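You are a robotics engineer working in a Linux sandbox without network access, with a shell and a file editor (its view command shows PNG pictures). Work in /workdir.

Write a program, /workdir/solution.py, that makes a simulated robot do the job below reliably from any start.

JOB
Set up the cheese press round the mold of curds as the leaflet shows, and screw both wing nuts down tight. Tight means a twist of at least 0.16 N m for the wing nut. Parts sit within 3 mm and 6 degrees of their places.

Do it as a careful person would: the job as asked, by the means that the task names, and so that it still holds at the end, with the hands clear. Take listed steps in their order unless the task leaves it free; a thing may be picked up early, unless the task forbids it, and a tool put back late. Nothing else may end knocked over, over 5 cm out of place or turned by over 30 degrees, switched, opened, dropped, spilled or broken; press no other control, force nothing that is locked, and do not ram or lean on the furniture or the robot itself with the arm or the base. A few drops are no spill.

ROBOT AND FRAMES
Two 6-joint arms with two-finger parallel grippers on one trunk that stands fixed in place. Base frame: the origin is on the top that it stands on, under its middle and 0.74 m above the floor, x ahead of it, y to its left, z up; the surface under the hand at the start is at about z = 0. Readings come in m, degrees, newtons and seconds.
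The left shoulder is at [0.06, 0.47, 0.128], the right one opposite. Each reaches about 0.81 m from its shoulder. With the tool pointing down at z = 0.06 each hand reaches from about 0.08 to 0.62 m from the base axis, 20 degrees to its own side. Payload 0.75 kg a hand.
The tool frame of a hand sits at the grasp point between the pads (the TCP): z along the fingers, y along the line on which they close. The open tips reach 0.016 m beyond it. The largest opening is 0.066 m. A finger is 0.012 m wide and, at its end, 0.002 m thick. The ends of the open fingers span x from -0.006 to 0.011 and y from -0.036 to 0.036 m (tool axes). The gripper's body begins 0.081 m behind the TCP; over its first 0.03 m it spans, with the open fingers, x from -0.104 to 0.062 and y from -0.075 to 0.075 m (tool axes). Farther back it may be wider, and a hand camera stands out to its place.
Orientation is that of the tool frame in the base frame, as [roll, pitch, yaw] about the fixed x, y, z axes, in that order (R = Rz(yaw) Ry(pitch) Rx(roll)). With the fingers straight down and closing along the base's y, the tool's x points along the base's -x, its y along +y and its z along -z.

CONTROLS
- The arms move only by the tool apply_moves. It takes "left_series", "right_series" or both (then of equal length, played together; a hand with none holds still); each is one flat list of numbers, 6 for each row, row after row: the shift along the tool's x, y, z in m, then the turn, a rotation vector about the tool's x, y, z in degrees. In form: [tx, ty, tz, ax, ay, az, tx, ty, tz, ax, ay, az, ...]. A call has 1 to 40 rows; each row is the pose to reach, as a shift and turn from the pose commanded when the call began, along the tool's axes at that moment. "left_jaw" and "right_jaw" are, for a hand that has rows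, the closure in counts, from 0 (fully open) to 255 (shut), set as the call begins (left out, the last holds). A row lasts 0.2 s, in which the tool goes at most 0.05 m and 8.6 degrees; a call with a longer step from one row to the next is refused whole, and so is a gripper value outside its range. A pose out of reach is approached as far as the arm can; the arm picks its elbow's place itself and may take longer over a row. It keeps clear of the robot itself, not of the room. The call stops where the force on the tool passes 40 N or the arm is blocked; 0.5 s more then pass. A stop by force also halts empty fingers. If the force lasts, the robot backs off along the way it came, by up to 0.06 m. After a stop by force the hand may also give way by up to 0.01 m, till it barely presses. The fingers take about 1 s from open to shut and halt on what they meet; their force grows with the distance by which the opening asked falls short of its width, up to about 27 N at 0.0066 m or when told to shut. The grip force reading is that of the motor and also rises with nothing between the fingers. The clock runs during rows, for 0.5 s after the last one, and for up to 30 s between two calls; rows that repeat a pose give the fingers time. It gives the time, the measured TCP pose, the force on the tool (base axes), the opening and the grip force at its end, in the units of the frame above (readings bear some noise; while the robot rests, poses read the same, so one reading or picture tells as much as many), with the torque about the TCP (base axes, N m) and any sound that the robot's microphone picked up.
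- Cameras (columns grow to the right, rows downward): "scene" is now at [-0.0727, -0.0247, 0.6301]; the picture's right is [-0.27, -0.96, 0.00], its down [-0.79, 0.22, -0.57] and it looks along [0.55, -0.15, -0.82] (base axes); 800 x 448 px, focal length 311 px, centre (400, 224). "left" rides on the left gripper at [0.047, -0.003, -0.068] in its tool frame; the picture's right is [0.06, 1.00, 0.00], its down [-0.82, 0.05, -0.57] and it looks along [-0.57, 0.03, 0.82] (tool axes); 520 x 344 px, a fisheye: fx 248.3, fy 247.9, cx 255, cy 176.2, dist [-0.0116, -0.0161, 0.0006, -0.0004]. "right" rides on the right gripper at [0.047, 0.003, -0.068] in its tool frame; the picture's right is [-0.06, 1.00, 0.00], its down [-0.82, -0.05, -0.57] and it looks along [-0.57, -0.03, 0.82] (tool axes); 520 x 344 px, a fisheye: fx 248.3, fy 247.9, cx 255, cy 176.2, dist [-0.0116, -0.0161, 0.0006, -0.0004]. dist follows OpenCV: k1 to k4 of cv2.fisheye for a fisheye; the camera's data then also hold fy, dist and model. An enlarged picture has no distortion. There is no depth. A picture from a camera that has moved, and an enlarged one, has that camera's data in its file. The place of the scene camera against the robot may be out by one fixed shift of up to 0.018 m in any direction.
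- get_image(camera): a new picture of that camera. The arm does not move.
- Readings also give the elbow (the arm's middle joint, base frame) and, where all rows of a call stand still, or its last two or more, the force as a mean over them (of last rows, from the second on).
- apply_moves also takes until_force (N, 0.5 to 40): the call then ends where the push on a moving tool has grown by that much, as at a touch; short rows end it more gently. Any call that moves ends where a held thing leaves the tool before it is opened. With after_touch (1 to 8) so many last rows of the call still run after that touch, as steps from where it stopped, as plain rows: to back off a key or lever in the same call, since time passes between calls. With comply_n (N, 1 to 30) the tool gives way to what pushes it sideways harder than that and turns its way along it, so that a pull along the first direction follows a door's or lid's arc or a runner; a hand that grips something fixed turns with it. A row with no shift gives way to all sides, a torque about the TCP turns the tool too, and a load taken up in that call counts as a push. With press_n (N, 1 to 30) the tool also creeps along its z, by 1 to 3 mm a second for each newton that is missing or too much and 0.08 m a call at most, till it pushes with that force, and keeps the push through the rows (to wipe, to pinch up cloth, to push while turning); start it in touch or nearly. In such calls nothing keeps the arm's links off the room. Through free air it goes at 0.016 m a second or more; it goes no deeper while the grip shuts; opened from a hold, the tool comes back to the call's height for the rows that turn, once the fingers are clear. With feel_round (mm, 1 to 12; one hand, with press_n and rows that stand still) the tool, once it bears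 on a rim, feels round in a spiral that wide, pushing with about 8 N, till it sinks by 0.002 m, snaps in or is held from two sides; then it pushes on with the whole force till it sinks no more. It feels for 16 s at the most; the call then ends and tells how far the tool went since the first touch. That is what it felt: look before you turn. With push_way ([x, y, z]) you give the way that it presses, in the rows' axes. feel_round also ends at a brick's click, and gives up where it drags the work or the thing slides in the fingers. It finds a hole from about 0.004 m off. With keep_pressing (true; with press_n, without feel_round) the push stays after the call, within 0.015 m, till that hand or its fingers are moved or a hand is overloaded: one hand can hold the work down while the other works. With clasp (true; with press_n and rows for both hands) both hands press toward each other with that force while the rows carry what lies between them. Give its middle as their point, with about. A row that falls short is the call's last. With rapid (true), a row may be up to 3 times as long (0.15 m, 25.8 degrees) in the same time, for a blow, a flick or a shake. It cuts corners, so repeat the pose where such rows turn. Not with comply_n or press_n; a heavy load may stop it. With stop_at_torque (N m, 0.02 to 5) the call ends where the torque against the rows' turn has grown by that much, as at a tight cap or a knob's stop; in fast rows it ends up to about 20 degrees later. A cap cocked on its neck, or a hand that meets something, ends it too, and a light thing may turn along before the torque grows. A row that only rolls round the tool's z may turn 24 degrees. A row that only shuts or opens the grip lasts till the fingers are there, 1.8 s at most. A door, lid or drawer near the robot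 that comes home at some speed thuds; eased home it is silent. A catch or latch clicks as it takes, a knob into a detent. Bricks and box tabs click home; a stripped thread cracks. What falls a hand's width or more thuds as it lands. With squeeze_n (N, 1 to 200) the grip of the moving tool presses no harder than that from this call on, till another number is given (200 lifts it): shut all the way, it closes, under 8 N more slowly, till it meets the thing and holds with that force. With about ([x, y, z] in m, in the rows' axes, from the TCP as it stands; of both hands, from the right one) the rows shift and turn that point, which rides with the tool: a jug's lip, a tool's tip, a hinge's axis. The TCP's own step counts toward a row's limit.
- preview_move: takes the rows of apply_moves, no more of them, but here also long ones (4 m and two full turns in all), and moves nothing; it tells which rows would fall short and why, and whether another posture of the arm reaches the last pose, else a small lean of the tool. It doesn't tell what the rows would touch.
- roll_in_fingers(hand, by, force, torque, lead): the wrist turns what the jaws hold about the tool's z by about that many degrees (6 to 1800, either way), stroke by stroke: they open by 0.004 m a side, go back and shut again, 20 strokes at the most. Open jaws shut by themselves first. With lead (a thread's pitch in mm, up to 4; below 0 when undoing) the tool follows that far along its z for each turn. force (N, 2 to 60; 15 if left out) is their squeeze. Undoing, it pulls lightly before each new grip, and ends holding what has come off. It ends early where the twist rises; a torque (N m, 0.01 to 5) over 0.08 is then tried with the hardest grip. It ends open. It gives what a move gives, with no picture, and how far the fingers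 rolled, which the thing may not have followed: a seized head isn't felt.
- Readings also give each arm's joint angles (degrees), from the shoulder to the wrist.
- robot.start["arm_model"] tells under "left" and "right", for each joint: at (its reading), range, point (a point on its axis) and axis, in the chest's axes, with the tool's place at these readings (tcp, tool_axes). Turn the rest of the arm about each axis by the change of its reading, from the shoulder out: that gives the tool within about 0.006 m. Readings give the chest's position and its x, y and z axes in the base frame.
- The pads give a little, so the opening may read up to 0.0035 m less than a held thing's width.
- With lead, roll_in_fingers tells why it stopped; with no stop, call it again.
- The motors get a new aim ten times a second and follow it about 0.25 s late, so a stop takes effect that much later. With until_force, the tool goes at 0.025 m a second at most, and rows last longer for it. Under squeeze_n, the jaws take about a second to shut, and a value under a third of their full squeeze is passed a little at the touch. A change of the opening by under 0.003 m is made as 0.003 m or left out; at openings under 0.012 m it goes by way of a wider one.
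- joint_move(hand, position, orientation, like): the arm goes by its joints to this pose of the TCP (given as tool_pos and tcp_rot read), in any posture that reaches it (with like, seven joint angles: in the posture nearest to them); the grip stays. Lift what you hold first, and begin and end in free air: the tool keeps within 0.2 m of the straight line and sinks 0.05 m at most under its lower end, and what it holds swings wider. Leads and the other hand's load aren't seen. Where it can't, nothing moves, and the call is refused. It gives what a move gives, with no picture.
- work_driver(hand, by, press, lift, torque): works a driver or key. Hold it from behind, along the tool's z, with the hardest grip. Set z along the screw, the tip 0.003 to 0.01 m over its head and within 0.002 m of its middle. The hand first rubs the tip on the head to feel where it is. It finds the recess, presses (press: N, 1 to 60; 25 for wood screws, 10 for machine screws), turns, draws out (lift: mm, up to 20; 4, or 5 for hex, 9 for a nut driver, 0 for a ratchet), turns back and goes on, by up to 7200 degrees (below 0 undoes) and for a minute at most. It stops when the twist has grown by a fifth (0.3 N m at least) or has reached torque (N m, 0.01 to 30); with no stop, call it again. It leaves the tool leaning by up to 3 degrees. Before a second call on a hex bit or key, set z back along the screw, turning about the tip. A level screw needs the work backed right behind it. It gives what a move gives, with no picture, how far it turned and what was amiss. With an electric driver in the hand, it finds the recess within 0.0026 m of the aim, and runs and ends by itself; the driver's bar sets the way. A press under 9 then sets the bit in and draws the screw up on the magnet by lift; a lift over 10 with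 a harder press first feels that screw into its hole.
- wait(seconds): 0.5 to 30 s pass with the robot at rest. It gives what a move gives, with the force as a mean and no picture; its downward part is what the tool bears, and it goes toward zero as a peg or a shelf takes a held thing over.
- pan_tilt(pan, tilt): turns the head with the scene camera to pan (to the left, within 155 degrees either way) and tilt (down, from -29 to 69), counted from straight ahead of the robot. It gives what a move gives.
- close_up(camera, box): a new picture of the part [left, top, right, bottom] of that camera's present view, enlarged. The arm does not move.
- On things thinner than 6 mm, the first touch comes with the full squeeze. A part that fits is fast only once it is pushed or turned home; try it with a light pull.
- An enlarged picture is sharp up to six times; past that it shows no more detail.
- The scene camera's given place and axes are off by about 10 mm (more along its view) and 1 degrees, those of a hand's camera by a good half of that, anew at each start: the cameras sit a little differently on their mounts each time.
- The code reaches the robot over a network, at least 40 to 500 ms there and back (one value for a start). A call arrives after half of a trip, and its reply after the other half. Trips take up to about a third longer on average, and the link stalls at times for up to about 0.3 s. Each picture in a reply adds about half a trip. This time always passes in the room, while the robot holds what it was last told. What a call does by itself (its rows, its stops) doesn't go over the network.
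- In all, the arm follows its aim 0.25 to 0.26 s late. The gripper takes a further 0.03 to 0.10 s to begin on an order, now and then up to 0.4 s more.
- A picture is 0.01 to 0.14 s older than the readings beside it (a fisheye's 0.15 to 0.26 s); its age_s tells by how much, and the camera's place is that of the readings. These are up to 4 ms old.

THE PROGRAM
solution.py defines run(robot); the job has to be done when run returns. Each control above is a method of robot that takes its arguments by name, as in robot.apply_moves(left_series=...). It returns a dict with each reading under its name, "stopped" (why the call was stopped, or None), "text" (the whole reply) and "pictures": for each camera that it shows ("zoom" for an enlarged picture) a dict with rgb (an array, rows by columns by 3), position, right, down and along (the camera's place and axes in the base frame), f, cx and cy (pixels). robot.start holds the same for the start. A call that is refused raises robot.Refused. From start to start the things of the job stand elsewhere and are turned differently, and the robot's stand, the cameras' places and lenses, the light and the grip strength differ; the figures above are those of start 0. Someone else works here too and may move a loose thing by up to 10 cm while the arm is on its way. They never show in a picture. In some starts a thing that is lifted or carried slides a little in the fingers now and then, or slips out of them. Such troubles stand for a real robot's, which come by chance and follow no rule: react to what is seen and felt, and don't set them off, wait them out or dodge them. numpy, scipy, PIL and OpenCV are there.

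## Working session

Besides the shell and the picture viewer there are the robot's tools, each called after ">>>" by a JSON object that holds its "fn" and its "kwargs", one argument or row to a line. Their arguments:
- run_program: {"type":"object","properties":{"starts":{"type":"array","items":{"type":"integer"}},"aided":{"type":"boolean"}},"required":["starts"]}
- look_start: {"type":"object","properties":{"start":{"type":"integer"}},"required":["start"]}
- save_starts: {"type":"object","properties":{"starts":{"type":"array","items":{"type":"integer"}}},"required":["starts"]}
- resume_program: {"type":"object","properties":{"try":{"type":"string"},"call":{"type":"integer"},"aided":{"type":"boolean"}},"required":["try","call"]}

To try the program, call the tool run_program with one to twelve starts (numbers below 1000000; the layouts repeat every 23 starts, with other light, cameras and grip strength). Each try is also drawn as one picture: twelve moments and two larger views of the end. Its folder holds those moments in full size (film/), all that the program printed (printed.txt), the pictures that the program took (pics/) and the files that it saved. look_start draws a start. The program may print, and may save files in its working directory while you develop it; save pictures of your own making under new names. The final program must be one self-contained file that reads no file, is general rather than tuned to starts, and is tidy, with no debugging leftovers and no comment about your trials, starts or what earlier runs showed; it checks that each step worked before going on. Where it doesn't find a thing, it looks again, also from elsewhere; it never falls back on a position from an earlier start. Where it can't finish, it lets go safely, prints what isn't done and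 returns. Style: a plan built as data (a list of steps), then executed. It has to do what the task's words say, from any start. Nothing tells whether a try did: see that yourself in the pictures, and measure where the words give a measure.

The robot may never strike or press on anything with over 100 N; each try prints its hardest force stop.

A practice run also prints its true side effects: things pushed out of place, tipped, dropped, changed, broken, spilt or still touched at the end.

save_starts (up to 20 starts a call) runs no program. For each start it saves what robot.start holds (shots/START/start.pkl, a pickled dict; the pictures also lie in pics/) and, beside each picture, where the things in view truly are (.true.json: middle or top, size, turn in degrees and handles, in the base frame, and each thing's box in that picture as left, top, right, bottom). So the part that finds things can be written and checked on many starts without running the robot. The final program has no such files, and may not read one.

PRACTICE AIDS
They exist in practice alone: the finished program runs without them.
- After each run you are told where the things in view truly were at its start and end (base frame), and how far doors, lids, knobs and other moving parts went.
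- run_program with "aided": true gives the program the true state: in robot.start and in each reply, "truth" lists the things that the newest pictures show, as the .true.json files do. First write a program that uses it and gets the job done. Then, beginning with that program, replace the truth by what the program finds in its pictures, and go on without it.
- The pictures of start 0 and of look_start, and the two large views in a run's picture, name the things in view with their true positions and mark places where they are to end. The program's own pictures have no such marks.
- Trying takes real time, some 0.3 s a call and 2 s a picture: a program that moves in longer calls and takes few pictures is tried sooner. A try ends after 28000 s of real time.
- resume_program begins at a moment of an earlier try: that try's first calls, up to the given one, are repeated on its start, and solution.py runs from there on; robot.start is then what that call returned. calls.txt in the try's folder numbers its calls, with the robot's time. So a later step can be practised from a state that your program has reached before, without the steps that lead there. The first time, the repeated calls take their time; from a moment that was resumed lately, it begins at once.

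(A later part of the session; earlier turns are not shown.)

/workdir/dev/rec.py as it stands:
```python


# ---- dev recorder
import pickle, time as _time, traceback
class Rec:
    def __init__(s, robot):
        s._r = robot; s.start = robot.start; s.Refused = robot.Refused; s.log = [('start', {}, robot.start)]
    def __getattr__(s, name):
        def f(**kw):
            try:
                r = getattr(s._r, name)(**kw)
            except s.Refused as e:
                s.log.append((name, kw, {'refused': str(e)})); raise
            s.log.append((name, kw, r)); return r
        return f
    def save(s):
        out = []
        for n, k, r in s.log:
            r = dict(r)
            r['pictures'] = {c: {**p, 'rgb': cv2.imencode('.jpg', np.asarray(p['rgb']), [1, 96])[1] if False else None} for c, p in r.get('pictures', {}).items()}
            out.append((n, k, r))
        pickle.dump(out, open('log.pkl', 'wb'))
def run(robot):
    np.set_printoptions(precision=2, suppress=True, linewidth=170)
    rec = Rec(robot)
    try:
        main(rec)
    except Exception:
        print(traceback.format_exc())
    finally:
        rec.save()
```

```bash
cd /workdir; cat src/h_bench* src/i_handle*
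```

```text
# ---------------------------------------------------------------- the bench

class Bench:
    """The robot and what it knows of the table."""

    def __init__(self, robot):
        self.robot = robot
        self.arms = [Arm(robot, 'left'), Arm(robot, 'right')]
        self.chance = np.random.default_rng(0)
        self.overview = self.press = None
        self.boards, self.mounted = [], {}
        self.loose = {name: [] for name in KINDS}
        self.mistaken, self.failed_grips = [], []

    def things(self, *ignored):
        """The press, the boards and the parts."""
        bodies = [PRESS.at(self.press), *self.boards, *self.mounted.values(), *sum(self.loose.values(), [])]
        return [body for body in bodies if body not in ignored]

    def obstacles(self, *ignored):
        room = [TABLE if self.boards else TABLE.at(shift(z=0.08)), STAND]
        return room if self.press is None else room + [LEAFLET.at(self.press), *self.things(*ignored)]

    def forget(self, body):
        self.loose = {name: [other for other in bodies if other is not body] for name, bodies in self.loose.items()}

    def level(self, point):
        """The height of the table, a board or the slab under a point."""
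        probe = np.array([[*point[:2], BOARD_TOP / 2]])
        if PRESS.at(self.press).distance(probe)[0] < 0:
            return SLAB[2]
        return BOARD_TOP * any(board.distance(probe)[0] < 0 for board in self.boards)

    def travel(self, arm, goal, margin=0.015, allowed=None):
        balls = hand_balls(arm.gap, arm.load)
        for corner in route(arm, goal, balls, self.obstacles(), margin, allowed):
            stopped = follow(arm, corner)
            if stopped:
                raise Setback(f'the {arm.side} arm was stopped: {stopped}')

    def park(self, but=None):
        """Takes the arms out of the way."""
        for arm in self.arms:
            home = shift(0.27, 0.56 * arm.outward, 0.3) @ turn('y', np.pi)
            if arm is not but and np.linalg.norm(arm.T[:3, 3] - home[:3, 3]) > 0.03:
                self.travel(arm, arm.solve(home), 0.025)

    def look(self, points, screens=()):
        """An enlarged picture from the scene camera of the part of its view that holds the points."""
        whole = self.overview
        box = framed(whole.project(points).reshape(-1, 2), np.zeros(2), whole.size, [130, 73])
        return View(self.robot.close_up(camera='scene', box=box)['pictures']['zoom'], whole.T, whole.white, screens)

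    # ------------------------------------------------------------ the press

    def find_press(self):
        """Finds the press, sets the scene camera right by it and returns the pattern of its slab."""
        self.robot.pan_tilt(pan=0, tilt=55)
        picture = self.robot.get_image(camera='scene')['pictures']['scene']
        self.overview = View(picture, camera_pose(picture))
        press = PRESS.at(find_slab(self.overview))
        view = self.look(surroundings(press, 0.02))
        press = fitted(press, [view], [30, 30, 15, 1.5, 1.5, 5], (12, 8, 5, 3, 2, 1, 1), pivot=press.T)
        if edge_support(press, [view]) < 0.25:
            raise Setback('the press is not seen')
        self.press = shift(*press.T[:2, 3]) @ turn('z', heading(press.T))
        view.T = self.overview.T = self.press @ inverse(press.T) @ view.T
        top = slab_top(view, self.press)
        self.overview.white = np.median(top, (0, 1))
        return top.mean(-1)

    def calibrate(self):
        """Finds the errors of both arms and their cameras from pictures of the press."""
        for arm in self.arms:
            rise_by(arm, 0.28 - arm.T[2, 3], 20 * MM)
        self.park()
        marble = self.find_press()
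        for arm in self.arms:
            sights, whites = [], []
            for q in telling_poses(arm, self.press, self.obstacles(), 10):
                self.travel(arm, q, 0.03)
                view = arm.look(carry(self.press, corners((-0.1, 0.1), (-0.14, 0.14), [SLAB[2]])))
                try:
                    view.T, weights = camera_by_press(view, self.press, marble)
                except Setback:
                    continue
                sights.append((arm.q, view.T, weights))
                whites.append(np.median(slab_top(view, self.press), (0, 1)))
                unexplained = adjust_arm(arm, self.press, sights)
            self.park()
            if len(sights) < 6 or unexplained > 3:
                raise Setback(f'the {arm.side} arm could not be calibrated')
            arm.white = np.median(whites, 0)

    def follow_press(self):
        """Finds the press anew and, if it has been shifted, takes along what is mounted on it."""
        view = self.look(surroundings(PRESS.at(self.press), 0.1))

        def refitted(T):
            moved = [body.at(T @ inverse(self.press) @ body.T) for body in self.mounted.values()]
            press = fitted(PRESS.at(T), [view], [8, 8, 0.01, 0.01, 0.01, 3], (6, 4, 2, 1, 1), moved, T)
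            return edge_support(press, [view], moved), press.T

        T = max(map(refitted, (self.press, find_slab(view))), key=lambda pair: pair[0])[1]
        if np.abs(carry(T, np.diag(SLAB / 2)) - carry(self.press, np.diag(SLAB / 2))).max() > 1.5 * MM:
            self.mounted = {name: body.at(T @ inverse(self.press) @ body.T) for name, body in self.mounted.items()}
            self.press = T

    # ------------------------------------------------------------ the loose parts

    def find_boards(self, views):
        boards, yaws = [], list(turn('z', np.arange(-44, 45, 2) * DEG))
        for side, view in zip((1, -1), views):
            found = search(BOARD, yaws, view, np.array([0.34, 0.3 * side, BOARD_TOP / 2]), 0.15, 'blue')
            board = fitted(max(found, key=lambda pair: pair[0])[1], [view], [5, 5, 0.01, 0.01, 0.01, 2], (5, 3, 2, 1))
            boards += [board] + [PEGS.at(board.T)] * (side < 0)
        self.boards = boards

    def doubt(self, body):
        """How much less likely a find is because a closer look has already failed there."""
        return 0.2 * sum(other.solids is body.solids and np.linalg.norm(other.centre - body.centre) < 0.02
                         for other in self.mistaken)

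    def dropped(self, body, view):
        """A body slid along its line of sight till it rests on what is under it."""
        height = body.centre[2] - body.skin(0.01)[:, 2].min()
        for level in (SLAB[2], BOARD_TOP, 0.0):
            centre = view.on_level(view.project(body.centre), level + height)
            if self.level(centre) == level:
                break
        return body.at(shift(*centre - body.centre) @ body.T)

    def scan(self, kind, views):
        """The places where pictures may be showing a kind of part, likeliest first."""
        taken = [STAND, LEAFLET.at(self.press), *self.things(*self.boards)]
        found, steps = [], np.arange(-0.056, 0.057, 4 * MM)
        for view, x, y in itertools.product(views, np.arange(0.11, 0.6, 0.11), np.arange(-0.605, 0.61, 0.11)):
            middle = np.array([x, y, BOARD_TOP / 2 + kind.shape.middle[2]])
            places = middle + np.array(corners(steps, steps, [0]))
            tint = tinted(view.from_above(shift(*middle), steps, steps), view.white, kind.tint)
            places = places[(blurred(tint, 1).ravel() > 0.45) & view.shows(places, 10) & view.shows(middle)]
            if len(places) and not hidden(places, view.eye, [*taken[3:], *view.screens], 2 * MM).all():
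                found += [(merit, self.dropped(body, view), view)
                          for merit, body in search(kind.shape, kind.usual, view, middle, 0.06, kind.tint) if merit > 0.35]
        for merit, body, view in sorted(found, key=lambda find: self.doubt(find[1]) - find[0]):
            if (min(other.distance(body.centre[None])[0] for other in taken) > 0.9 * body.half.min()
                    and not hidden(body.centre[None], view.eye, view.screens, 2 * MM)[0]):
                taken.append(fitted(body, [view], [3, 3, 0.5, 3, 3, 5], (3, 2, 1)))
                yield taken[-1]

    def find_loose(self, names, views):
        """Finds the parts of some kinds that are not mounted, but for those that were left on top of the press."""
        for name in names:
            self.loose[name] = [body for body in self.loose[name] if body.T[2, 3] > SLAB[2] + 0.02]
        for name in names:
            kind = KINDS[name]
            missing = kind.count - sum(body.solids is kind.shape.solids for body in self.things())
            self.loose[name] += itertools.islice(self.scan(kind, views), max(missing, 0))

    def survey(self):
        """Finds the press, the boards and the loose parts with the scene camera."""
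        self.park()
        self.follow_press()
        views = [self.look(np.array(corners((0.05, 0.62), (0, 0.65 * side), (0, 0.05)))) for side in (1, -1)]
        self.find_boards(views)
        self.find_loose(KINDS, views)

    def sweep(self, name):
        """Looks for a kind of part with the hands' cameras."""
        views = []
        for arm in self.arms:
            self.park(but=arm)
            for x, y in ((0.23, 0.3), (0.45, 0.42), (0.43, 0.13), (0.2, 0.07)):
                aim = np.array([x, y * arm.outward, BOARD_TOP])
                q = viewpoints(arm, aim, 0.3, self.obstacles(), 0.04, self.chance)
                if len(q):
                    self.travel(arm, q[unit((arm.forward(q) @ arm.mount)[:, :3, 3] - aim)[:, 2].argmax()], 0.03)
                    views.append(arm.look(aim + corners((-0.17, 0.17), (-0.17, 0.17), [0])))
        self.find_loose([name], views)

    def views_of(self, arm, body):
        """Two pictures of a body from the hand's camera, taken from different sides."""
        size, others = np.linalg.norm(body.half), self.things(body)
        q = viewpoints(arm, body.centre, 0.15 + size, self.obstacles(), 0.025, self.chance)[:150]
        if len(q) < 5:
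            return []
        eyes = (arm.forward(q) @ arm.mount)[:, :3, 3]
        points = body.skin(size / 2)
        points = points[np.linspace(0, len(points) - 1, 16).astype(int)]
        screened = hidden(np.tile(points, (len(q), 1)), np.repeat(eyes, len(points), 0), others, -MM)
        rays = unit(eyes - body.centre)
        merit = rays[:, 2] - 2 * screened.reshape(len(q), -1).mean(1)
        views = []
        for _ in range(2):
            best = (merit - 0.15 * np.linalg.norm((q - arm.q) * JOINT_COST, axis=1)).argmax()
            self.travel(arm, q[best], 0.02)
            views.append(arm.look(surroundings(body, 0.02)))
            merit += 2 * np.minimum(np.linalg.norm(rays - rays[best], axis=1), 0.75)
        return views

    def inspect(self, guess):
        """A part as measured with the camera of the nearer hand, or None if it is not there."""
        arm = min(self.arms, key=lambda arm: np.linalg.norm((arm.shoulder[:3, 3] + arm.T[:3, 3] / 4
                                                             - 1.25 * guess.centre)[:2]))
        self.park(but=arm)
        views = self.views_of(arm, guess)
        support, body = recognised(kind_of(guess), views, guess, self.things(guess)) if views else (0, None)
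        return upright(body) if support > 0.55 else None

    def locate(self, name, goal):
        """Measures the first loose part of a kind. If it is not there, looks again, from elsewhere and at its goal."""
        def sweep():
            self.sweep(name)

        def at_goal():
            self.loose[name].insert(0, KINDS[name].shape.at(goal))

        for look_again in (self.survey, at_goal, sweep, self.survey, sweep, None):
            if self.loose[name]:
                guess = self.loose[name][0]
                body = self.inspect(guess)
                if body:
                    self.loose[name][0] = body
                    return body
                self.forget(guess)
                self.mistaken.append(guess)
            if look_again:
                look_again()
        raise Setback(f'the {name} is not found')


# ---------------------------------------------------------------- choosing grips

STEEPEST = 65 * DEG
FINGER_TIPS = np.array([[0, 0, TIP]])

# A place has: the poses in which a part may rest there, the rise above them from which it comes down, the
# height of the mouth of its guide, how much higher or lower it may come to rest, and whether it screws on.
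Place = collections.namedtuple('Place', 'poses rise mouth give threaded', defaults=(0.025, 0.0, 0.0, False))
Move = collections.namedtuple('Move', 'cost arm grip body goal place')


def approaches(tools, rise, shares):
    """Tool poses on the two ways to some: along the fingers when the hand is empty, from a rise above when it is not."""
    shares = np.array(shares)
    return np.concatenate([tools[None], tools @ shift(z=-shares * STANDOFF)[:, None], shift(z=shares * rise)[:, None] @ tools])


def strain(arm, tools, rise):
    """The cost of tool poses: it grows with the lean and near the arm's limits. An empty hand keeps some to spare."""
    spare = 0.0 if arm.load else 5 * DEG
    leeway = arm.leeway(arm.solve(approaches(tools, rise, [1]))).min(0)
    lean = np.arccos(np.clip(-tools[..., 2, 2], -1, 1))
    cost = (lean / (40 * DEG)) ** 2 + np.maximum(1 - leeway / (20 * DEG), 0) ** 2
    return np.where((leeway > 1.5 * DEG + spare) & (lean < STEEPEST - spare), cost, np.inf)


def toppling(poses):
    """The cost of letting a part go while it is tilted."""
    return 4 * poses[:, 2, 2] ** 2 * (1 - poses[:, 2, 2] ** 2)


def alike(tools, other):
    """Which tool poses come to the same place from nearly the same side as another."""
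    return ((np.linalg.norm(tools[:, :3, 3] - other[:3, 3], axis=1) < 0.012)
            & ((tools[:, :3, :3] * other[:3, :3]).sum((1, 2)) > 1 + 2 * np.cos(10 * DEG)))


def crowding(bench, arm, grip, body, tools, rise):
    """The cost of having the open hand near other things than a body, at tool poses and on the ways to them."""
    under = floors(bench.boards)
    obstacles = [thing for thing in bench.obstacles(body) if thing not in under]
    balls = hand_balls(grip.opening)
    balls[:, 3] += 7 * MM * (balls[:, 3] > 0) - 2 * MM * bool(arm.load)
    q = arm.solve(approaches(tools, rise, [0.15, 0.45, 1]))
    below, beside = clearance(arm, q[0], balls, under) + grip.sink, clearance(arm, q, balls, obstacles).min(0)
    foot = foot_room(arm, q[0], balls)
    cost = np.exp(-below / (1.5 * MM)) + 4 * np.exp(-beside / (4 * MM)) + 0.5 * np.exp(-foot / (10 * MM))
    return np.where((below > 0.8 * MM) & (beside > 1.5 * MM) & (foot > -20 * MM), cost, np.inf)


def add_crowding(bench, arm, grip, body, poses, rise, strains):
    """The whole cost of a grip on a part in those of some poses that may be the best; the others cost endlessly much."""
    costs, order = np.full(len(poses), np.inf), np.argsort(strains)[:np.isfinite(strains).sum()]
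    for batch in (order[first:first + 30] for first in range(0, len(order), 30)):
        if strains[batch[0]] + 0.2 > costs.min():
            break
        costs[batch] = strains[batch] + crowding(bench, arm, grip, body, poses[batch] @ grip.T, rise)
    return costs


def best_move(bench, grips, body, place):
    """The arm and the grip that best take a part to one of the poses of a place, or None."""
    if not len(place.poses):
        return None
    ends = [(body.T @ np.array(kind_of(body).symmetries), STANDOFF), (np.array(place.poses), place.rise)]
    options, best = [], Move(np.inf, *[None] * 5)
    for grip, arm in itertools.product(grips, bench.arms):
        if all((poses[:, 2] @ grip.T[:, 2]).min() < -np.cos(STEEPEST) for poses, _ in ends):
            a, b = (strain(arm, poses @ grip.T, rise) for poses, rise in ends)
            a = a + 1.5 * sum(alike(ends[0][0] @ grip.T, failed) for failed in bench.failed_grips)
            b = b + toppling(ends[1][0])
            options.append((grip.cost + a.min() + b.min(), arm, grip, a, b))
    for least, arm, grip, a, b in sorted(options, key=lambda option: option[0]):
        if least + 0.4 >= best.cost:
            break
        a = add_crowding(bench, arm, grip, body, *ends[0], a)
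        if grip.cost + a.min() + b.min() + 0.2 >= best.cost:
            continue
        b = add_crowding(bench, arm, grip, body, *ends[1], b)
        starts, stops = (np.nan_to_num(arm.solve(poses @ grip.T)) for poses, _ in ends)
        total = (grip.cost + a[:, None] + b + 0.1 * np.linalg.norm(starts[:, None] - stops, axis=-1)
                 + 0.03 * np.linalg.norm(starts - arm.q, axis=-1)[:, None])
        i, j = np.unravel_index(total.argmin(), total.shape)
        if total[i, j] < best.cost and admitted(arm, ends[0][0][i] @ grip.T, grip.opening):
            best = Move(total[i, j], arm, grip, body.at(ends[0][0][i]), ends[1][0][j], place)
    return best if best.arm else None


# ---------------------------------------------------------------- taking and putting

def holds(arm, grip):
    """Whether the shut fingers stand as far apart as a grip has them; their pads give a little."""
    return abs(arm.gap - grip.width + 1.5 * MM) < 4.5 * MM


def check_load(bench, arm):
    """Measures how the load sits in the fingers."""
    if not holds(arm, arm.move.grip):
        raise Setback('the part has slipped')
    tool, others, body = arm.T, bench.things(), arm.carried()[0]
    views = [arm.look(surroundings(body, 0.015))]
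    if body.half.max() > 0.1:
        views.append(bench.look(surroundings(body, 0.015), [fingers(arm.gap).at(tool), HAND.at(tool)]))
    support, body = best_fit(body, views, np.array(kind_of(body).play), others, tool)
    if support < 0.35:
        raise Setback('the part is not seen in the fingers')
    arm.load = body.at(inverse(tool) @ body.T)


def check_unmoved(bench, arm, body, guess):
    """Makes sure that a part still lies where it was measured."""
    view, others = arm.look(surroundings(body, 0.01)), bench.things(guess)
    seen = fitted(body, [view], [2, 2, 1, 3, 3, 3], (3, 2, 1), others)
    if edge_support(seen, [view], others) < 0.35 or np.linalg.norm(seen.centre - body.centre) > 3 * MM:
        raise Setback('the part has been moved')


def steady(arm):
    """A test that tool poses keep the mold, if that is the load, within a small tilt of how it is now."""
    up = arm.T[2, :3]
    return (lambda tools: tools[..., 2, :3] @ up > np.cos(14 * DEG)) if arm.load.solids is MOLD.solids else None


def lift(bench, arm):
    """Raises the load straight up till it is free of whatever guides it."""
    load, around = arm.carried()[0], np.concatenate([thing.skin(0.01) for thing in bench.things()])
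    free = (rise for rise in np.arange(STANDOFF, 0.16, 0.01) if load.distance(around - rise * UP).min() > 7 * MM)
    rise_by(arm, next(free, STANDOFF), 6 * MM)


def take(bench, move, guess):
    """Grips a part that has been measured and lifts it."""
    arm, grip, body = move.arm, move.grip, move.body
    tool = body.T @ grip.T
    bench.park(but=arm)
    bench.failed_grips.append(tool)
    arm.set_gap(grip.opening)
    bench.travel(arm, arm.solve(tool @ shift(z=-STANDOFF)))
    for back, tolerance in ((STANDOFF, 2 * MM), (0, 1.2 * MM)):
        align(arm, tool @ shift(z=-back), FINGER_TIPS, tolerance)
        check_unmoved(bench, arm, body, guess)
    if grip.sink:
        slide(arm, shift(z=-grip.sink / 2) @ tool, free=False)
    arm.set_gap(0)
    if not holds(arm, grip):
        slide(arm, shift(z=2 * MM) @ arm.T, free=False)
        arm.set_gap(grip.opening)
        slide(arm, arm.T @ shift(z=-STANDOFF))
        raise Setback('the fingers missed the part')
    bench.forget(guess)
    arm.load, arm.move = body.at(inverse(arm.T) @ body.T), move
    lift(bench, arm)
    check_load(bench, arm)
    bench.failed_grips.pop()


def press_on(arm, start, way, goal):
    """Moves up or down (way is 1 or -1) over a tool pose till the tool is at the height goal or is held back."""
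    target = shift(z=arm.T[2, 3] - start[2, 3]) @ start
    while way * (goal - arm.T[2, 3]) > 0.5 * MM:
        lag, push = way * (target[2, 3] - arm.T[2, 3]), -way * arm.force[2]
        if lag > 9 * MM or (lag > 4 * MM and push > 8) or (lag > 1.5 * MM and push > 17):
            return False
        target = shift(z=way * np.clip(way * (goal - arm.T[2, 3]), 1.5 * MM, (2 if push > 8 else 3) * MM)) @ target
        stopped = arm.send(arm.solve(np.array([target] * 2)), free=False)
        if stopped:
            raise Setback(f'the {arm.side} arm was stopped: {stopped}')
    return True


def lower(arm, start, level):
    """Lowers the load till it rests on something or is at a level. Returns how far above that it is."""
    press_on(arm, start, -1, arm.T[2, 3] - arm.carried()[0].T[2, 3] + level)
    return arm.carried()[0].T[2, 3] - level


def held_fast(arm):
    """Tries the load with a light pull."""
    return not press_on(arm, arm.T, 1, arm.T[2, 3] + 7 * MM) or arm.force[2] < -14


def start_thread(arm):
    """Turns the nut in the fingers onto its rod. Returns whether the thread has taken it."""
    before = arm.q
    arm.roll(np.pi, 12 * DEG, stop_at_torque=0.15)
    if held_fast(arm):
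        return True
    rise_by(arm, 7 * MM)
    arm.roll(before[5] - arm.q[5])
    return False


def let_go(bench, arm):
    """Opens the fingers, notes where the part was left and draws the hand back."""
    arm.send(arm.q[None], free=False)
    bench.loose[name_of(arm.load)].insert(0, arm.carried()[0])
    arm.set_gap(arm.gap + arm.move.grip.opening - arm.move.grip.width + 1.5 * MM)
    arm.load = None
    slide(arm, arm.T @ shift(z=-STANDOFF))


def goal_for(bench, arm):
    """The pose of its place that suits the load best as it now sits in the fingers; a change costs extra."""
    move, poses = arm.move, np.array(arm.move.place.poses)
    grip = move.grip._replace(T=inverse(arm.load.T))
    costs = strain(arm, poses @ grip.T, move.place.rise) + toppling(poses)
    costs += np.minimum(5 * np.abs(poses - move.goal).max((1, 2)), 1)
    costs = add_crowding(bench, arm, grip, None, poses, move.place.rise, costs)
    if not np.isfinite(costs.min()):
        raise Setback('the part sits too crookedly in the fingers')
    return poses[costs.argmin()]


def insert(bench, arm):
    """Carries the load over its goal and lowers it there."""
    place, hover, goal = arm.move.place, arm.move.grip.hover, None

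    def tool(height):
        return shift(z=height) @ goal @ inverse(arm.load.T)

    for attempt in range(7):
        if goal is None:
            goal = goal_for(bench, arm)
            arm.move = arm.move._replace(goal=goal)
            bench.travel(arm, arm.solve(tool(place.rise)), 0.012, steady(arm))
        align(arm, tool(place.rise), arm.load.leads, 2.5 * MM)
        check_load(bench, arm)
        if not np.allclose(goal_for(bench, arm), goal):
            goal = None
            continue
        start = shift(*bench.chance.normal(0, 0.25 * MM * attempt, 2)) @ tool(place.mouth + hover + 4 * MM)
        align(arm, start, arm.load.leads, 0.8 * MM)
        left = lower(arm, start, goal[2, 3] + hover - place.give) - 2 * place.give
        if left < max(place.mouth / 2, 4 * MM) and (not place.threaded or start_thread(arm)):
            return
    raise Setback('the part does not go into its place')


def put_back(bench, arm):
    """Sets the load down where it was taken from, unless it has fallen or a thread holds it."""
    move, body = arm.move, arm.carried()[0]
    origin = move.body.T @ move.grip.T
    arm.set_gap(0)
    if not arm.grips:
        bench.loose[name_of(body)].insert(0, body.at(move.goal))
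        arm.load = None
        return
    if not (move.place.threaded and np.linalg.norm((body.T - move.goal)[:3, 3]) < 0.01 and held_fast(arm)):
        if np.linalg.norm((arm.T - origin)[:2, 3]) > 0.01:
            lift(bench, arm)
            above = arm.solve(shift(z=np.array([1.75, 1]) * STANDOFF) @ origin)
            bench.travel(arm, above[int(arm.leeway(above[0]) < 3 * DEG)], 0.012, steady(arm))
        press_on(arm, origin, -1, origin[2, 3] - MM)
    let_go(bench, arm)
```

```bash
cd /workdir; cat src/k_plan* src/g_calibrate*
```

```text
# ---------------------------------------------------------------- mounting a part

SPOTS = [(0.14, 0.0)] + [(x, y * side) for side in (-1, 1) for x, y in (
    (0.14, 0.04), (0.14, 0.08), (0.15, 0.13), (0.27, 0.27), (0.38, 0.3), (0.3, 0.37), (0.37, 0.41))]


def seat(bench, step):
    """The place where a step's part is to rest."""
    base = bench.mounted[step.base] if step.base else BOARD.at(bench.press)
    threaded = step.kind == 'nut'
    level = ROD_TOP if threaded else base.T[2, 3] + step.rest
    middle = base.T if step.rod is None else bench.press @ shift(y=step.rod * ROD_SIDE)
    mouth = base.T[2, 3] + step.mouth if step.rod is None else ROD_TOP
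    highest = max(base.skin(0.02)[:, 2].max(), mouth)
    poses = shift(*middle[:2, 3], level) @ turn('z', heading(bench.press) + np.pi / 2) @ np.array(
        TWO_WAYS if step.kind == 'bar' else ROUND)
    if threaded:
        wrist = bench.arms[step.rod < 0].solve(poses @ KINDS['nut'].grips[0].T)[:, 5]
        poses = poses[np.abs(wrist + 90 * DEG) < 45 * DEG]
    return Place(poses, highest - level + 0.015, mouth - level, step.give, threaded)


def seated(body, place, sway):
    """Whether an upright body rests in a place, which may have rocked up or down by sway."""
    misses = np.array([body.at(T).leads for T in place.poses]) - body.leads
    return (tilt(body.T) < 4.5 * DEG + sway / ROD_SIDE and np.abs(misses[0, :, 2].mean()) < place.give + sway + 2.5 * MM
            and np.linalg.norm(misses[..., :2], axis=-1).max(-1).min() < 2.2 * MM)


def serves(arm, T):
    """Whether an arm reaches a pose from straight above."""
    return np.isfinite(strain(arm, T @ np.array(turns([180], 90)), STANDOFF).min())


def rests(bench, body, attitudes, spots):
    """Poses in which a part may be laid down at those of some spots that are level and free."""
    others = [STAND, *(thing for thing in bench.things(body) if thing.solids is not BOARD.solids)]
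    size, poses = np.linalg.norm(body.half), []
    laid = [T @ shift(*-body.middle) for T in attitudes]
    laid = [shift(z=-body.at(T).skin(2 * MM)[:, 2].min()) @ T for T in laid]
    for spot in np.array(spots):
        levels = {bench.level(spot + (size + 8 * MM) * T[:2, 0]) for T in turns([0], 45)}
        middle = np.array([*spot, max(levels)])
        if len(levels) == 1 and min(other.distance(middle[None], 0.2)[0] for other in others) > size + 0.01:
            poses += [shift(*middle) @ T for T in laid]
    return np.array(poses).reshape(-1, 4, 4)


def toward_arm(bench, poses):
    """Those of some lying poses whose top points to the shoulder of an arm that reaches them."""
    chosen = np.zeros(len(poses), bool)
    for arm in bench.arms:
        ways = (arm.shoulder - poses)[:, :2, 3]
        chosen |= ((unit(ways) * poses[:, :2, 2]).sum(1) > np.cos(25 * DEG)) & (np.linalg.norm(ways, axis=1) < 0.5)
    return poses[chosen]


def next_move(bench, body, place):
    """The move that brings a part to its place, or else stands it up within reach of that, or lays it better."""
    kind, grips = kind_of(body), kind_of(body).turning or kind_of(body).grips
    arms = [arm for arm in bench.arms if serves(arm, shift(z=0.01) @ place.poses[0])] or bench.arms
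    handy = [spot for spot in SPOTS if any(serves(arm, shift(*spot)) for arm in arms)]
    move = best_move(bench, kind.grips, body, place)
    move = move or best_move(bench, grips, body, Place(rests(bench, body, turns(kind.settling, 15), handy)))
    if kind.turning and (not move or (move.place is not place and move.cost > 6)):
        lying = toward_arm(bench, rests(bench, body, turns([90, -90], 15), SPOTS))
        move = best_move(bench, grips, body, Place(lying)) or move
    if not move:
        raise Setback('no grip is free')
    return move


def mount(bench, step):
    """Puts a part in its place, and makes sure that it rests there."""
    for _ in range(8):
        body = bench.locate(step.kind, seat(bench, step).poses[0])
        place = seat(bench, step)
        if seated(body, place, step.sway):
            bench.mounted[step.name] = squared(body, body.T[2, 3] if place.give else place.poses[0, 2, 3])
            bench.forget(body)
            return
        move = next_move(bench, body, place)
        take(bench, move, body)
        insert(bench, move.arm)
        let_go(bench, move.arm)
    raise Setback('the part does not stay in its place')


# ---------------------------------------------------------------- screwing the nuts down

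PITCH = 1.25 * MM
HUB = KINDS['nut'].grips[0]._replace(opening=56 * MM)
LAST_ROLL = 170 * DEG
# The twist (N m) that the wrist has to read: the 0.16 asked, with ample room for the friction of its joint.
TIGHT = 0.4


def over_hub(arm, nut):
    """The tool pose on a nut's hub, across its wings, from which the wrist has half a turn to go."""
    tools = nut.T @ np.array(TWO_WAYS) @ HUB.T
    return tools[np.abs(arm.solve(tools)[:, 5] + 80 * DEG).argmin()]


def find_nut(bench, arm, name):
    """Measures where a nut on its rod stands under the open hand, and how it is turned."""
    nut, others = bench.mounted[name], bench.things(bench.mounted[name])
    views, spread = [arm.look(surroundings(nut, 0.015))], np.array([1.5, 1.5, 0.5, 0.2, 0.2, 10])
    starts = [fitted(nut.at(nut.T @ T), views, spread, (3, 2, 1), others, nut.T) for T in turns([0], 12, yaw_range=180)]
    start = max(starts, key=lambda body: edge_support(body, views, others))
    support, seen = best_fit(start, views, spread, others, start.T)
    if support < 0.4:
        raise Setback(f'the {name} is not seen on its rod')
    bench.mounted[name] = squared(seen, nut.T[2, 3])
    return over_hub(arm, bench.mounted[name])


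def reach_nut(bench, arm, name):
    """Brings the open hand down round a nut on its rod."""
    bench.park(but=arm)
    arm.set_gap(HUB.opening)
    bench.travel(arm, arm.solve(shift(z=STANDOFF) @ over_hub(arm, bench.mounted[name])))
    tool = find_nut(bench, arm, name)
    arm.roll(arm.solve(tool)[5] - arm.q[5])
    align(arm, shift(z=STANDOFF) @ tool, FINGER_TIPS, 2 * MM)
    slide(arm, tool)


def half_turn(bench, arm, name, step):
    """Takes a nut by its hub and gives it half a turn, in steps. Returns the twist at which it halted, if it did."""
    back = arm.solve(over_hub(arm, bench.mounted[name]))[5] - arm.q[5]
    if abs(back) > 10 * DEG:
        arm.roll(back)
    align(arm, find_nut(bench, arm, name), FINGER_TIPS, 1.0 * MM)
    arm.set_gap(0)
    if abs(arm.gap - HUB.width + 1.5 * MM) > 3 * MM:
        raise Setback(f'the fingers missed the {name}')
    nut, before, twist = bench.mounted[name], arm.q[5], 0.0
    if arm.roll(min(np.pi, LAST_ROLL - before), step, stop_at_torque=0.18):
        last = min(arm.q[5] + 45 * DEG, LAST_ROLL)
        while twist < TIGHT and arm.q[5] < last and not arm.roll(2.5 * DEG):
            twist = arm.twist
    turned = arm.q[5] - before
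    bench.mounted[name] = nut.at(nut.T @ shift(z=-PITCH * turned / (2 * np.pi)) @ turn('z', -turned))
    arm.send(arm.q[None], free=False)
    arm.set_gap(HUB.opening)
    return twist


def screw(bench, step):
    """Turns a nut down till it is a gap above its collar or, with no gap, till it is tight on it."""
    arm, collar = bench.arms[step.rod < 0], bench.mounted[step.collar]

    def gap():
        return bench.mounted[step.nut].T[2, 3] - collar.T[2, 3] - 2 * collar.middle[2]

    reach_nut(bench, arm, step.nut)
    for _ in range(30):
        twist = half_turn(bench, arm, step.nut, 22 * DEG if gap() > 1.5 * MM else 8 * DEG)
        if twist > TIGHT or gap() < (step.gap or -3 * MM):
            break
    slide(arm, shift(z=STANDOFF) @ arm.T)
    if not step.gap:
        nut = bench.inspect(bench.mounted[step.nut])
        if nut:
            bench.mounted[step.nut] = squared(nut, nut.T[2, 3])
        if not nut or twist < TIGHT or abs(gap()) > 3.5 * MM:
            raise Setback(f'the {step.nut} is not tight on its collar')
        print(f'The {step.nut} bore a twist of {twist:.2f} N m.')


# ---------------------------------------------------------------- the job

Mount = collections.namedtuple('Mount', 'name kind base rest mouth rod give sway', defaults=(None, None, 0.0, 0.0))
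Screw = collections.namedtuple('Screw', 'name nut collar rod gap')
Look = collections.namedtuple('Look', 'name method')
ACTIONS = {Look: lambda bench, step: step.method(bench), Mount: mount, Screw: screw}
PLAN = [
    Look('calibrating the arms', Bench.calibrate),
    Look('finding the parts', Bench.survey),
    Mount('drip pan', 'pan', None, SLAB[2], SLAB[2] + 14 * MM),
    Mount('mold', 'mold', 'drip pan', 4 * MM, 10 * MM),
    Mount('follower', 'follower', 'mold', 52 * MM, 85 * MM, give=10 * MM),
    Mount('pusher', 'pusher', 'follower', 10 * MM, 32 * MM),
    Mount('cross bar', 'bar', 'pusher', 50 * MM, rod=0),
    Mount('right collar', 'collar', 'cross bar', 20 * MM, rod=-1, sway=8 * MM),
    Mount('left collar', 'collar', 'cross bar', 20 * MM, rod=1, sway=8 * MM),
    Mount('right wing nut', 'nut', 'right collar', None, rod=-1, give=5 * MM),
    Mount('left wing nut', 'nut', 'left collar', None, rod=1, give=5 * MM),
    Screw('running the left wing nut down', 'left wing nut', 'left collar', 1, 1.2 * MM),
    Screw('tightening the right wing nut', 'right wing nut', 'right collar', -1, None),
    Screw('tightening the left wing nut', 'left wing nut', 'left collar', 1, None),
]
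TRIES = 12


def clear_hands(bench):
    """Sets down what the hands hold and raises them well above everything."""
    for arm in bench.arms:
        if arm.load:
            put_back(bench, arm)
        elif arm.grips:
            arm.set_gap(arm.gap + 14 * MM)
        with contextlib.suppress(Setback):
            rise_by(arm, 0.26 - arm.T[2, 3])


def recover(bench):
    """Frees the hands after a setback and looks at everything anew."""
    clear_hands(bench)
    if bench.boards:
        bench.survey()


def finish(bench):
    clear_hands(bench)
    bench.park()


def persist(bench, name, action):
    """Tries an action again and again till it works. Returns whether it did."""
    for attempt in range(TRIES):
        try:
            if attempt:
                recover(bench)
            action()
            return True
        except (Setback, bench.robot.Refused) as setback:
            print(f'Setback with {name}: {setback}')
    return False


def run(robot):
    bench, steps = Bench(robot), list(PLAN)
    while steps and persist(bench, steps[0].name, lambda: ACTIONS[type(steps[0])](bench, steps[0])):
        steps.pop(0)
    persist(bench, 'clearing the hands', lambda: finish(bench))
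    print('Not done: ' + ', '.join(step.name for step in steps) if steps else 'The press is set up and tight.')


# ---------------------------------------------------------------- calibration

GRAIN = 0.8 * MM
ARM_SPREAD = np.array([15 * MM, 15 * MM, 2 * MM, 0.25 * DEG, 0.25 * DEG, 0]
                      + [3 * DEG] * 6 + [8 * MM] * 3 + [0.7 * DEG] * 3)


def find_slab(view):
    """The pose of the press: its slab is the rectangle with less colour than the table round it."""
    xs, ys = np.arange(-0.35, 0.35, 2 * MM), np.arange(-0.45, 0.45, 2 * MM)
    best = []
    for yaw in np.arange(-30, 31, 3) * DEG:
        T = shift(0.33, 0, SLAB[2]) @ turn('z', yaw)
        rgb = view.from_above(T, xs, ys)
        pale = np.log(rgb.min(-1) + 10) - 0.7 * np.log(rgb.max(-1) + 10)
        rows, columns = np.round(SLAB[:2] / (2 * MM)).astype(int)
        inside = cv2.blur(pale, (columns, rows))
        sides = [np.roll(cv2.blur(pale, size), way * offset, axis) for way in (-1, 1)
                 for size, offset, axis in (((columns, 8), rows // 2 + 12, 0), ((8, rows), columns // 2 + 6, 1))]
        merit = inside - 0.5 * np.max(sides, 0) - 0.5 * np.mean(sides, 0)
        merit *= (np.abs(xs[:, None]) < 0.13) & (np.abs(ys) < 0.2)
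        i, j = np.unravel_index(merit.argmax(), merit.shape)
        best.append((merit[i, j], T @ shift(xs[i], ys[j], -SLAB[2])))
    return max(best, key=lambda found: found[0])[1]


def slab_top(view, press):
    """The top of the slab as a picture shows it, spread out flat."""
    xs, ys = (np.arange(-count, count + 1) * GRAIN for count in (SLAB[:2] / 2 / GRAIN).astype(int) - 4)
    return view.from_above(press @ shift(z=SLAB[2]), xs, ys)


def marble_sightings(T, marble, view, reach):
    """Where a picture shows patches of the slab's veins, which marble holds as seen from above."""
    top, border, half = T @ shift(z=SLAB[2]), int(reach / GRAIN) + 2, 18 if reach > 5 * MM else 11
    xs, ys = ((np.arange(-border, count + border) - count // 2) * GRAIN for count in marble.shape)
    seen = view.from_above(top, xs, ys).mean(-1)
    points, found = [], []
    for i, j in itertools.product(*(np.arange(half, count - half, 20) for count in marble.shape)):
        patch = marble[i - half:i + half + 1, j - half:j + half + 1]
        window = seen[i - half:i + half + 1 + 2 * border, j - half:j + half + 1 + 2 * border]
        match = cv2.matchTemplate(window, patch, cv2.TM_CCOEFF_NORMED)
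        a, b = np.unravel_index(match.argmax(), match.shape)
        if match[a, b] > 0.7 and 0 < min(a, b) and max(a, b) < 2 * border:
            points.append([xs[i + border], ys[j + border], 0])
            found.append([xs[i + a] + GRAIN * peak(*match[a - 1:a + 2, b]),
                          ys[j + b] + GRAIN * peak(*match[a, b - 1:b + 2]), 0])
    if len(points) < 6:
        raise Setback('the hand camera does not see the slab')
    points, pixels = carry(top, points), view.project(carry(top, found))
    return [(view, points, pixels, np.tile(normal, (len(points), 1)), np.full(len(points), 4.0))
            for normal in np.eye(2)]


def camera_by_press(view, press, marble):
    """The true pose of a hand's camera, and the matrix that weighs the press's misplacement as seen by it."""
    def gather(T, reach):
        edges = edge_sightings(PRESS.at(T), view, reach) if reach < 2 * MM else []
        return marble_sightings(T, marble, view, max(reach, 2 * MM)) + edges
    T, information = settle(press, [0.03] * 3 + [0.1] * 3, gather, np.array([45, 15, 4, 2, 1, 1]) * MM)
    spread = inverse(information) + np.diag([0.2 * MM] * 3 + [0.05 * DEG] * 3) ** 2
    return press @ inverse(T) @ view.T, np.linalg.cholesky(inverse(spread)).T


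def with_errors(arm, errors):
    """An arm's linkage and its camera's mount, given the errors of its shoulder, joints and mount."""
    linkage = Linkage(nudged(arm.given.shoulder, errors[:6]), arm.links, errors[6:12])
    return linkage, arm.given_mount @ nudged(np.eye(4), errors[12:])


def camera_model(arm, q, errors):
    linkage, mount = with_errors(arm, errors)
    return linkage.forward(q) @ mount


def telling_poses(arm, press, obstacles, count):
    """Joint angles from which the hand's camera sees the slab, chosen to tell the arm's errors apart."""
    q = viewpoints(arm, carry(press, SLAB[2] * UP), 0.25, obstacles, 0.05, np.random.default_rng(0))
    plain = inverse(camera_model(arm, q, 0 * ARM_SPREAD))
    slopes = np.stack([difference(inverse(press) @ camera_model(arm, q, errors) @ plain @ press, np.eye(4))
                       for errors in np.diag(ARM_SPREAD / 100)], -1) * 100
    slopes = slopes / np.array([0.3 * MM] * 3 + [0.1 * DEG] * 3)[:, None]
    gains, information, chosen = np.swapaxes(slopes, 1, 2) @ slopes, np.eye(len(ARM_SPREAD)), []
    for _ in range(count):
        chosen.append(np.linalg.slogdet(information + gains)[1].argmax())
        information = information + gains[chosen[-1]]
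        gains[chosen[-1]] = 0
    return sorted(q[chosen], key=lambda angles: angles[5] * arm.outward)


def adjust_arm(arm, press, sights):
    """Sets an arm's errors so as to explain its sights of the press. Returns what is left unexplained."""
    q, cameras, weights = (np.array(column) for column in zip(*sights))

    def misses(scaled):
        misplaced = difference(camera_model(arm, q, scaled * ARM_SPREAD) @ inverse(cameras) @ press, press)
        return np.concatenate([scaled, np.einsum('nij,nj->ni', weights, misplaced).ravel()])

    result = least_squares(misses, least_squares(misses, 0 * ARM_SPREAD).x, loss='soft_l1', f_scale=2)
    linkage, arm.mount = with_errors(arm, result.x * ARM_SPREAD)
    arm.shoulder, arm.offsets = linkage.shoulder, linkage.offsets
    return np.median(np.abs(result.fun))
```

```bash
cd /workdir; cat dev/trace.py; cat dev/build.py; cat dev/aid.py; grep -n "steps farther" -r runs/032*/printed.txt | head
```

```text
# ---- dev tracing
import os
_T=dict(n=0,views=[],b=None,F=None)
def _calls(): return len(_T['b'].robot.log)-1 if _T['b'] else 0
_tf=open('trace.txt','w')
def _say(*a): print(f'[{_calls()}]',*a,file=_tf,flush=True)
_print=print
def print(*a,**k): _print(*a,**k) if k or not str(a[0]).startswith('Setback') else None
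def _kind(body): return next((k for k,v in KINDS.items() if v.shape.solids is body.solids),'?')
def _truth(body):
    for n,k,r in _T['b'].robot.log[::-1][:3]:
        if r.get('truth'):
            c=[carry(_T.setdefault('F0',frame_of(_T['b'])),t['centre'])-body.centre for t in r['truth'] if _kind(body) in t['name']]
            if c: return 'err '+str(-min(c,key=np.linalg.norm)/MM)
    return ''
def _pic(tag,view,bodies,others=()):
    im=view.raw.copy()
    for b,col in [(b,(0,255,0)) for b in bodies]:
        P,_=b.outline(view.eye,7/view.scale(b.centre),[o for o in (*others,*view.screens) if o.solids is not b.solids])
        for u in view.project(P):
            if abs(u).max()<5000: cv2.circle(im,tuple(np.round(u*16).astype(int).tolist()),14,col,-1,cv2.LINE_AA,4)
    _T['n']+=1; cv2.imwrite(f"v{_T['n']:03d}_{_calls()}_{tag}.jpg",im[...,::-1])
def _pk(b): return (_kind(b) if _kind(b)!='?' else next((k for k in('PRESS','BOARD','PEGS','HAND') if globals()[k].solids is b.solids),'fingers'),b.T,b.half)
def _keep(tag,views,body,others,**k):
    _T['views'].append(dict(tag=tag,call=_calls(),body=_pk(body),others=[_pk(o) for o in others],truth=_T['b'].robot.log[-1][2].get('truth'),F=frame_of(_T['b']),
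        views=[(dict(jpg=cv2.imencode('.jpg',v.raw,[1,97])[1],f=v.f,cx=v.centre[0]+.5,cy=v.centre[1]+.5),v.T,[_pk(o) for o in v.screens],v.white) for v in views],**k))
def _wrap(holder,name):
    def deco(f):
        old=holder[name] if isinstance(holder,dict) else getattr(holder,name)
        new=lambda *a,**k:f(old,*a,**k)
        holder.__setitem__(name,new) if isinstance(holder,dict) else setattr(holder,name,new)
    return deco
G=globals()
@_wrap(Bench,'__init__')
def _(old,s,r):
    _T['b']=s; old(s,r)
    if 'STATE' in G:
        restored(r,s)
        while PLAN[0].name!=FROM: PLAN.pop(0)
    if 'LAST' in G:
        while PLAN[-1].name!=LAST: PLAN.pop()
@_wrap(Arm,'look')
def _(old,s,p): _T['arm']=s; _T['view']=old(s,p); return _T['view']
@_wrap(Setback,'__init__')
def _(old,s,*a): old(s,*a); _say('SETBACK',*a,[f.name for f in traceback.extract_stack()[-9:-2] if f.name not in('_','<lambda>')])
@_wrap(Bench,'find_loose')
def _(old,s,names,views):
    t=_time.process_time(); r=old(s,names,views); _say('found',len(views),'views',round(_time.process_time()-t),'s',{k:[(b.centre/MM).round().astype(int).tolist() for b in v] for k,v in s.loose.items() if v and k in names})
    if _T.setdefault('sv',0) or len(views)>2:
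        for v in views: _pic('survey',v,sum(s.loose.values(),[]))
    _T['sv']+=1
@_wrap(Bench,'follow_press')
def _(old,s):
    p=s.press; _T.setdefault('F0',frame_of(s)); old(s)
    if p is not s.press: _say('PRESS MOVED',difference(s.press,p)/UNITS)
@_wrap(G,'adjust_arm')
def _(old,arm,press,sights):
    r=old(arm,press,sights)
    if len(sights)>=9: _say('calib',arm.side,len(sights),f'{r:.2f}',arm.offsets/DEG)
    return r
@_wrap(G,'recognised')
def _(old,kind,views,guess,others):
    s,b=old(kind,views,guess,others); _say(' seen',_kind(b),f'{s:.2f}',b.centre/MM,f'tilt {tilt(b.T)/DEG:.1f} roll {np.arcsin(b.T[2,0])/DEG:.0f}',_truth(b))
    for v in views: _pic('seen_'+_kind(b),v,[b],others)
    _keep('seen',views,guess,others,result=b.T); return s,b
@_wrap(G,'best_fit')
def _(old,body,views,spread,others,P):
    s,b=old(body,views,spread,others,P)
    if spread[0]==3.5: return s,b
    if _T['arm'].load or s<0.6: _say('  held',_kind(b),f'{s:.2f}',(difference(inverse(P)@b.T@inverse(body.T)@P,np.eye(4))/UNITS).round(1),f'gap {_T["arm"].gap/MM:.1f}',_truth(b))
    for view in views: _pic('held_'+_kind(b),view,[b],others)
    _keep('held',views,body,others,result=b.T,tool=P,held=True); return s,b
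@_wrap(G,'check_unmoved')
def _(old,bench,arm,body,guess):
    try: old(bench,arm,body,guess)
    except Setback: _pic('moved_'+_kind(body),_T['view'],[body],bench.things(guess)); _say('  ',_truth(body)); raise
    finally: _keep('unmoved',[_T['view']],body,bench.things(guess),tool=arm.T)
@_wrap(G,'best_move')
def _(old,bench,grips,body,place):
    t=_time.process_time(); m=old(bench,grips,body,place); t=round(_time.process_time()-t,1)
    if not m: _say(' no move',t); return m
    ln=lambda T:round(np.arccos(-T[2,2])/DEG)
    _say(' move',m.arm.side,f'cost {m.cost:.2f} width {m.grip.width/MM:.0f} open {m.grip.opening/MM:.0f} gripcost {m.grip.cost:.2f} lean',ln(m.body.T@m.grip.T),ln(m.goal@m.grip.T),'to',m.goal[:3,3]/MM,round(tilt(m.goal)/DEG),t,'s','G:'+('scoop' if m.grip.sink else 'tips' if m.grip.width>.02 else 'wing' if abs(carry(m.grip.T,[0,0,TIP])[0])>.009 else 'hub') if _kind(body)=='nut' else ''); return m
@_wrap(G,'lower')
def _(old,arm,start,level,*a):
    p=(arm.T@arm.load.T)[:3,3]; h=old(arm,start,level,*a); _say('  lowered',(p/MM).round(1),'->',((arm.T@arm.load.T)[:3,3]/MM).round(1),f'left {h/MM:.1f}',arm.readings[arm.side+'_ft_force'],_truth(arm.carried()[0])); return h
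@_wrap(G,'start_thread')
def _(old,arm):
    z=arm.T[2,3]; r=old(arm); _say('  thread',r,f'dz {(arm.T[2,3]-z)/MM:.1f}',arm.force,f'gap {arm.gap/MM:.1f}',_truth(arm.carried()[0])); return r
@_wrap(G,'half_turn')
def _(old,bench,arm,name,*a):
    c=_calls(); r=old(bench,arm,name,*a); L=[x[2] for x in bench.robot.log[c:] if 'stop_at_torque' in x[1]][-1]
    if L['stopped'] or np.linalg.norm(L[arm.side+'_ft_force'])>12: _say('  turn',arm.side,f'twist {r:.2f} z {bench.mounted[name].T[2,3]/MM:.1f} calls {_calls()-c}',L[arm.side+'_ft_force'],_truth(bench.mounted[name]),(L['stopped'] or '')[:60])
    return r
@_wrap(G,'align')
def _(old,arm,T,points,tol,*a):
    c=_calls(); r=old(arm,T,points,tol,*a)
    if _calls()-c>5: _say('  align',_calls()-c,'calls',(difference(arm.T,T)/UNITS).round(1))
    return r
def checkpoint(bench,name):
    _say('STEP',name,'t',max(a.readings['clock'] for a in bench.arms))
    def arm(a):
        d={k:v for k,v in a.__dict__.items() if k not in('robot','readings','given','friction','load','lens','move')}
        d['lens']={**a.lens,'rgb':a.lens['rgb'].shape}
        return d,copy.deepcopy(a.friction.__dict__),(a.given.shoulder,a.given.links),a.load and _pk(a.load)
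    o=bench.overview
    if not o: return
    rest={k:v for k,v in bench.__dict__.items() if k not in('mistaken','robot','arms','overview','boards','loose','mounted')}
    _T.setdefault('states',{})[name]=pickle.dumps(dict(calls=_calls()+_T.get('before',0),rest=rest,over=(o.T,o.f,o.centre,o.size,o.white),boards=[_pk(b) for b in bench.boards],
        loose={k:[b.T for b in v] for k,v in bench.loose.items()},mounted={k:_pk(b) for k,b in bench.mounted.items()},arms=[arm(a) for a in bench.arms]))
def _unpk(p): return (KINDS[p[0]].shape if p[0] in KINDS else G[p[0]]).at(p[1])
def restored(robot,b):
    import base64
    S=pickle.loads(base64.b64decode(STATE));  b.mistaken=[]; b.__dict__.update(S['rest']); r=robot.wait(seconds=0.5); _T['before']=S['calls']
    o=b.overview=View.__new__(View); o.T,o.f,o.centre,o.size,o.white=S['over']; o.screens=()
    b.boards=[_unpk(p) for p in S['boards']]; b.loose={k:[KINDS[k].shape.at(T) for T in v] for k,v in S['loose'].items()}; b.mounted={k:_unpk(p) for k,p in S['mounted'].items()}; b.arms=[]
    for d,f,g,l in S['arms']:
        a=Arm.__new__(Arm); a.__dict__.update(d); a.robot,a.readings,a.given,a.friction,a.load=robot,r,Linkage(*g),Friction(),l and _unpk(l)
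        a.move=None; a.friction.__dict__.update(f); a.lens['rgb']=np.zeros(a.lens['rgb']); b.arms.append(a)
    return b
@_wrap(G,'persist')
def _(old,bench,name,action):
    checkpoint(bench,name); return old(bench,name,action)
@_wrap(Rec,'save')
def _(old,s):
    old(s); pickle.dump(_T['views'],open('views.pkl','wb')); pickle.dump(_T.get('states'),open('states.pkl','wb')); print('cpu',round(_time.process_time()))
import sys,glob
def source(): return ''.join(open(f).read() for f in sorted(glob.glob('/workdir/src/*.py')))
if __name__=='__main__':
    s=source()
    if len(sys.argv)>1:
        s=s.replace('def run(robot)','def main(robot)')+open('/workdir/dev/rec.py').read()
        for f in sys.argv[1:]:
            if ':' in f:
                import pickle,base64
                run,name=f.split(':'); st=pickle.load(open(f'/workdir/runs/{run}/states.pkl','rb'))[name]; print('resume at call',pickle.loads(st)['calls'])
                s+=f'\nSTATE={base64.b64encode(st)!r}\nFROM={name!r}\n'
            elif f!='rec': s+='\n'+open(f).read()
    open('/workdir/solution.py','w').write(s); compile(s,'solution.py','exec'); print(len(s.splitlines()),'lines')
U6=np.array([MM]*3+[DEG]*3)
def truth_of(b,r=None):
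    r=r or b.robot.get_image(camera='scene')
    return r['truth']
def frame_of(b):
    cy=round(b.press[1,3]/0.05)*0.05
    return b.press@shift(-0.305,-cy)
def keep(views,name='views.pkl'):
    pickle.dump([(tag,dict(rgb=v.raw,f=v.f,cx=v.centre[0]+.5,cy=v.centre[1]+.5),v.T,hand) for tag,v,hand in views],open(name,'wb'))
_vi=View.__init__
def _init(s,p,T,*a): _vi(s,p,T,*a); s.raw=np.asarray(p['rgb'],np.uint8)
View.__init__=_init
runs/032_start12/printed.txt:43:Refused: row 1 steps farther than a row can; nothing moved
runs/032_start15/printed.txt:27:Refused: row 1 steps farther than a row can; nothing moved
runs/032_start33/printed.txt:27:Refused: row 1 steps farther than a row can; nothing moved
runs/032_start4/printed.txt:44:Refused: row 1 steps farther than a row can; nothing moved
runs/032_start7/printed.txt:44:Refused: row 1 steps farther than a row can; nothing moved
```

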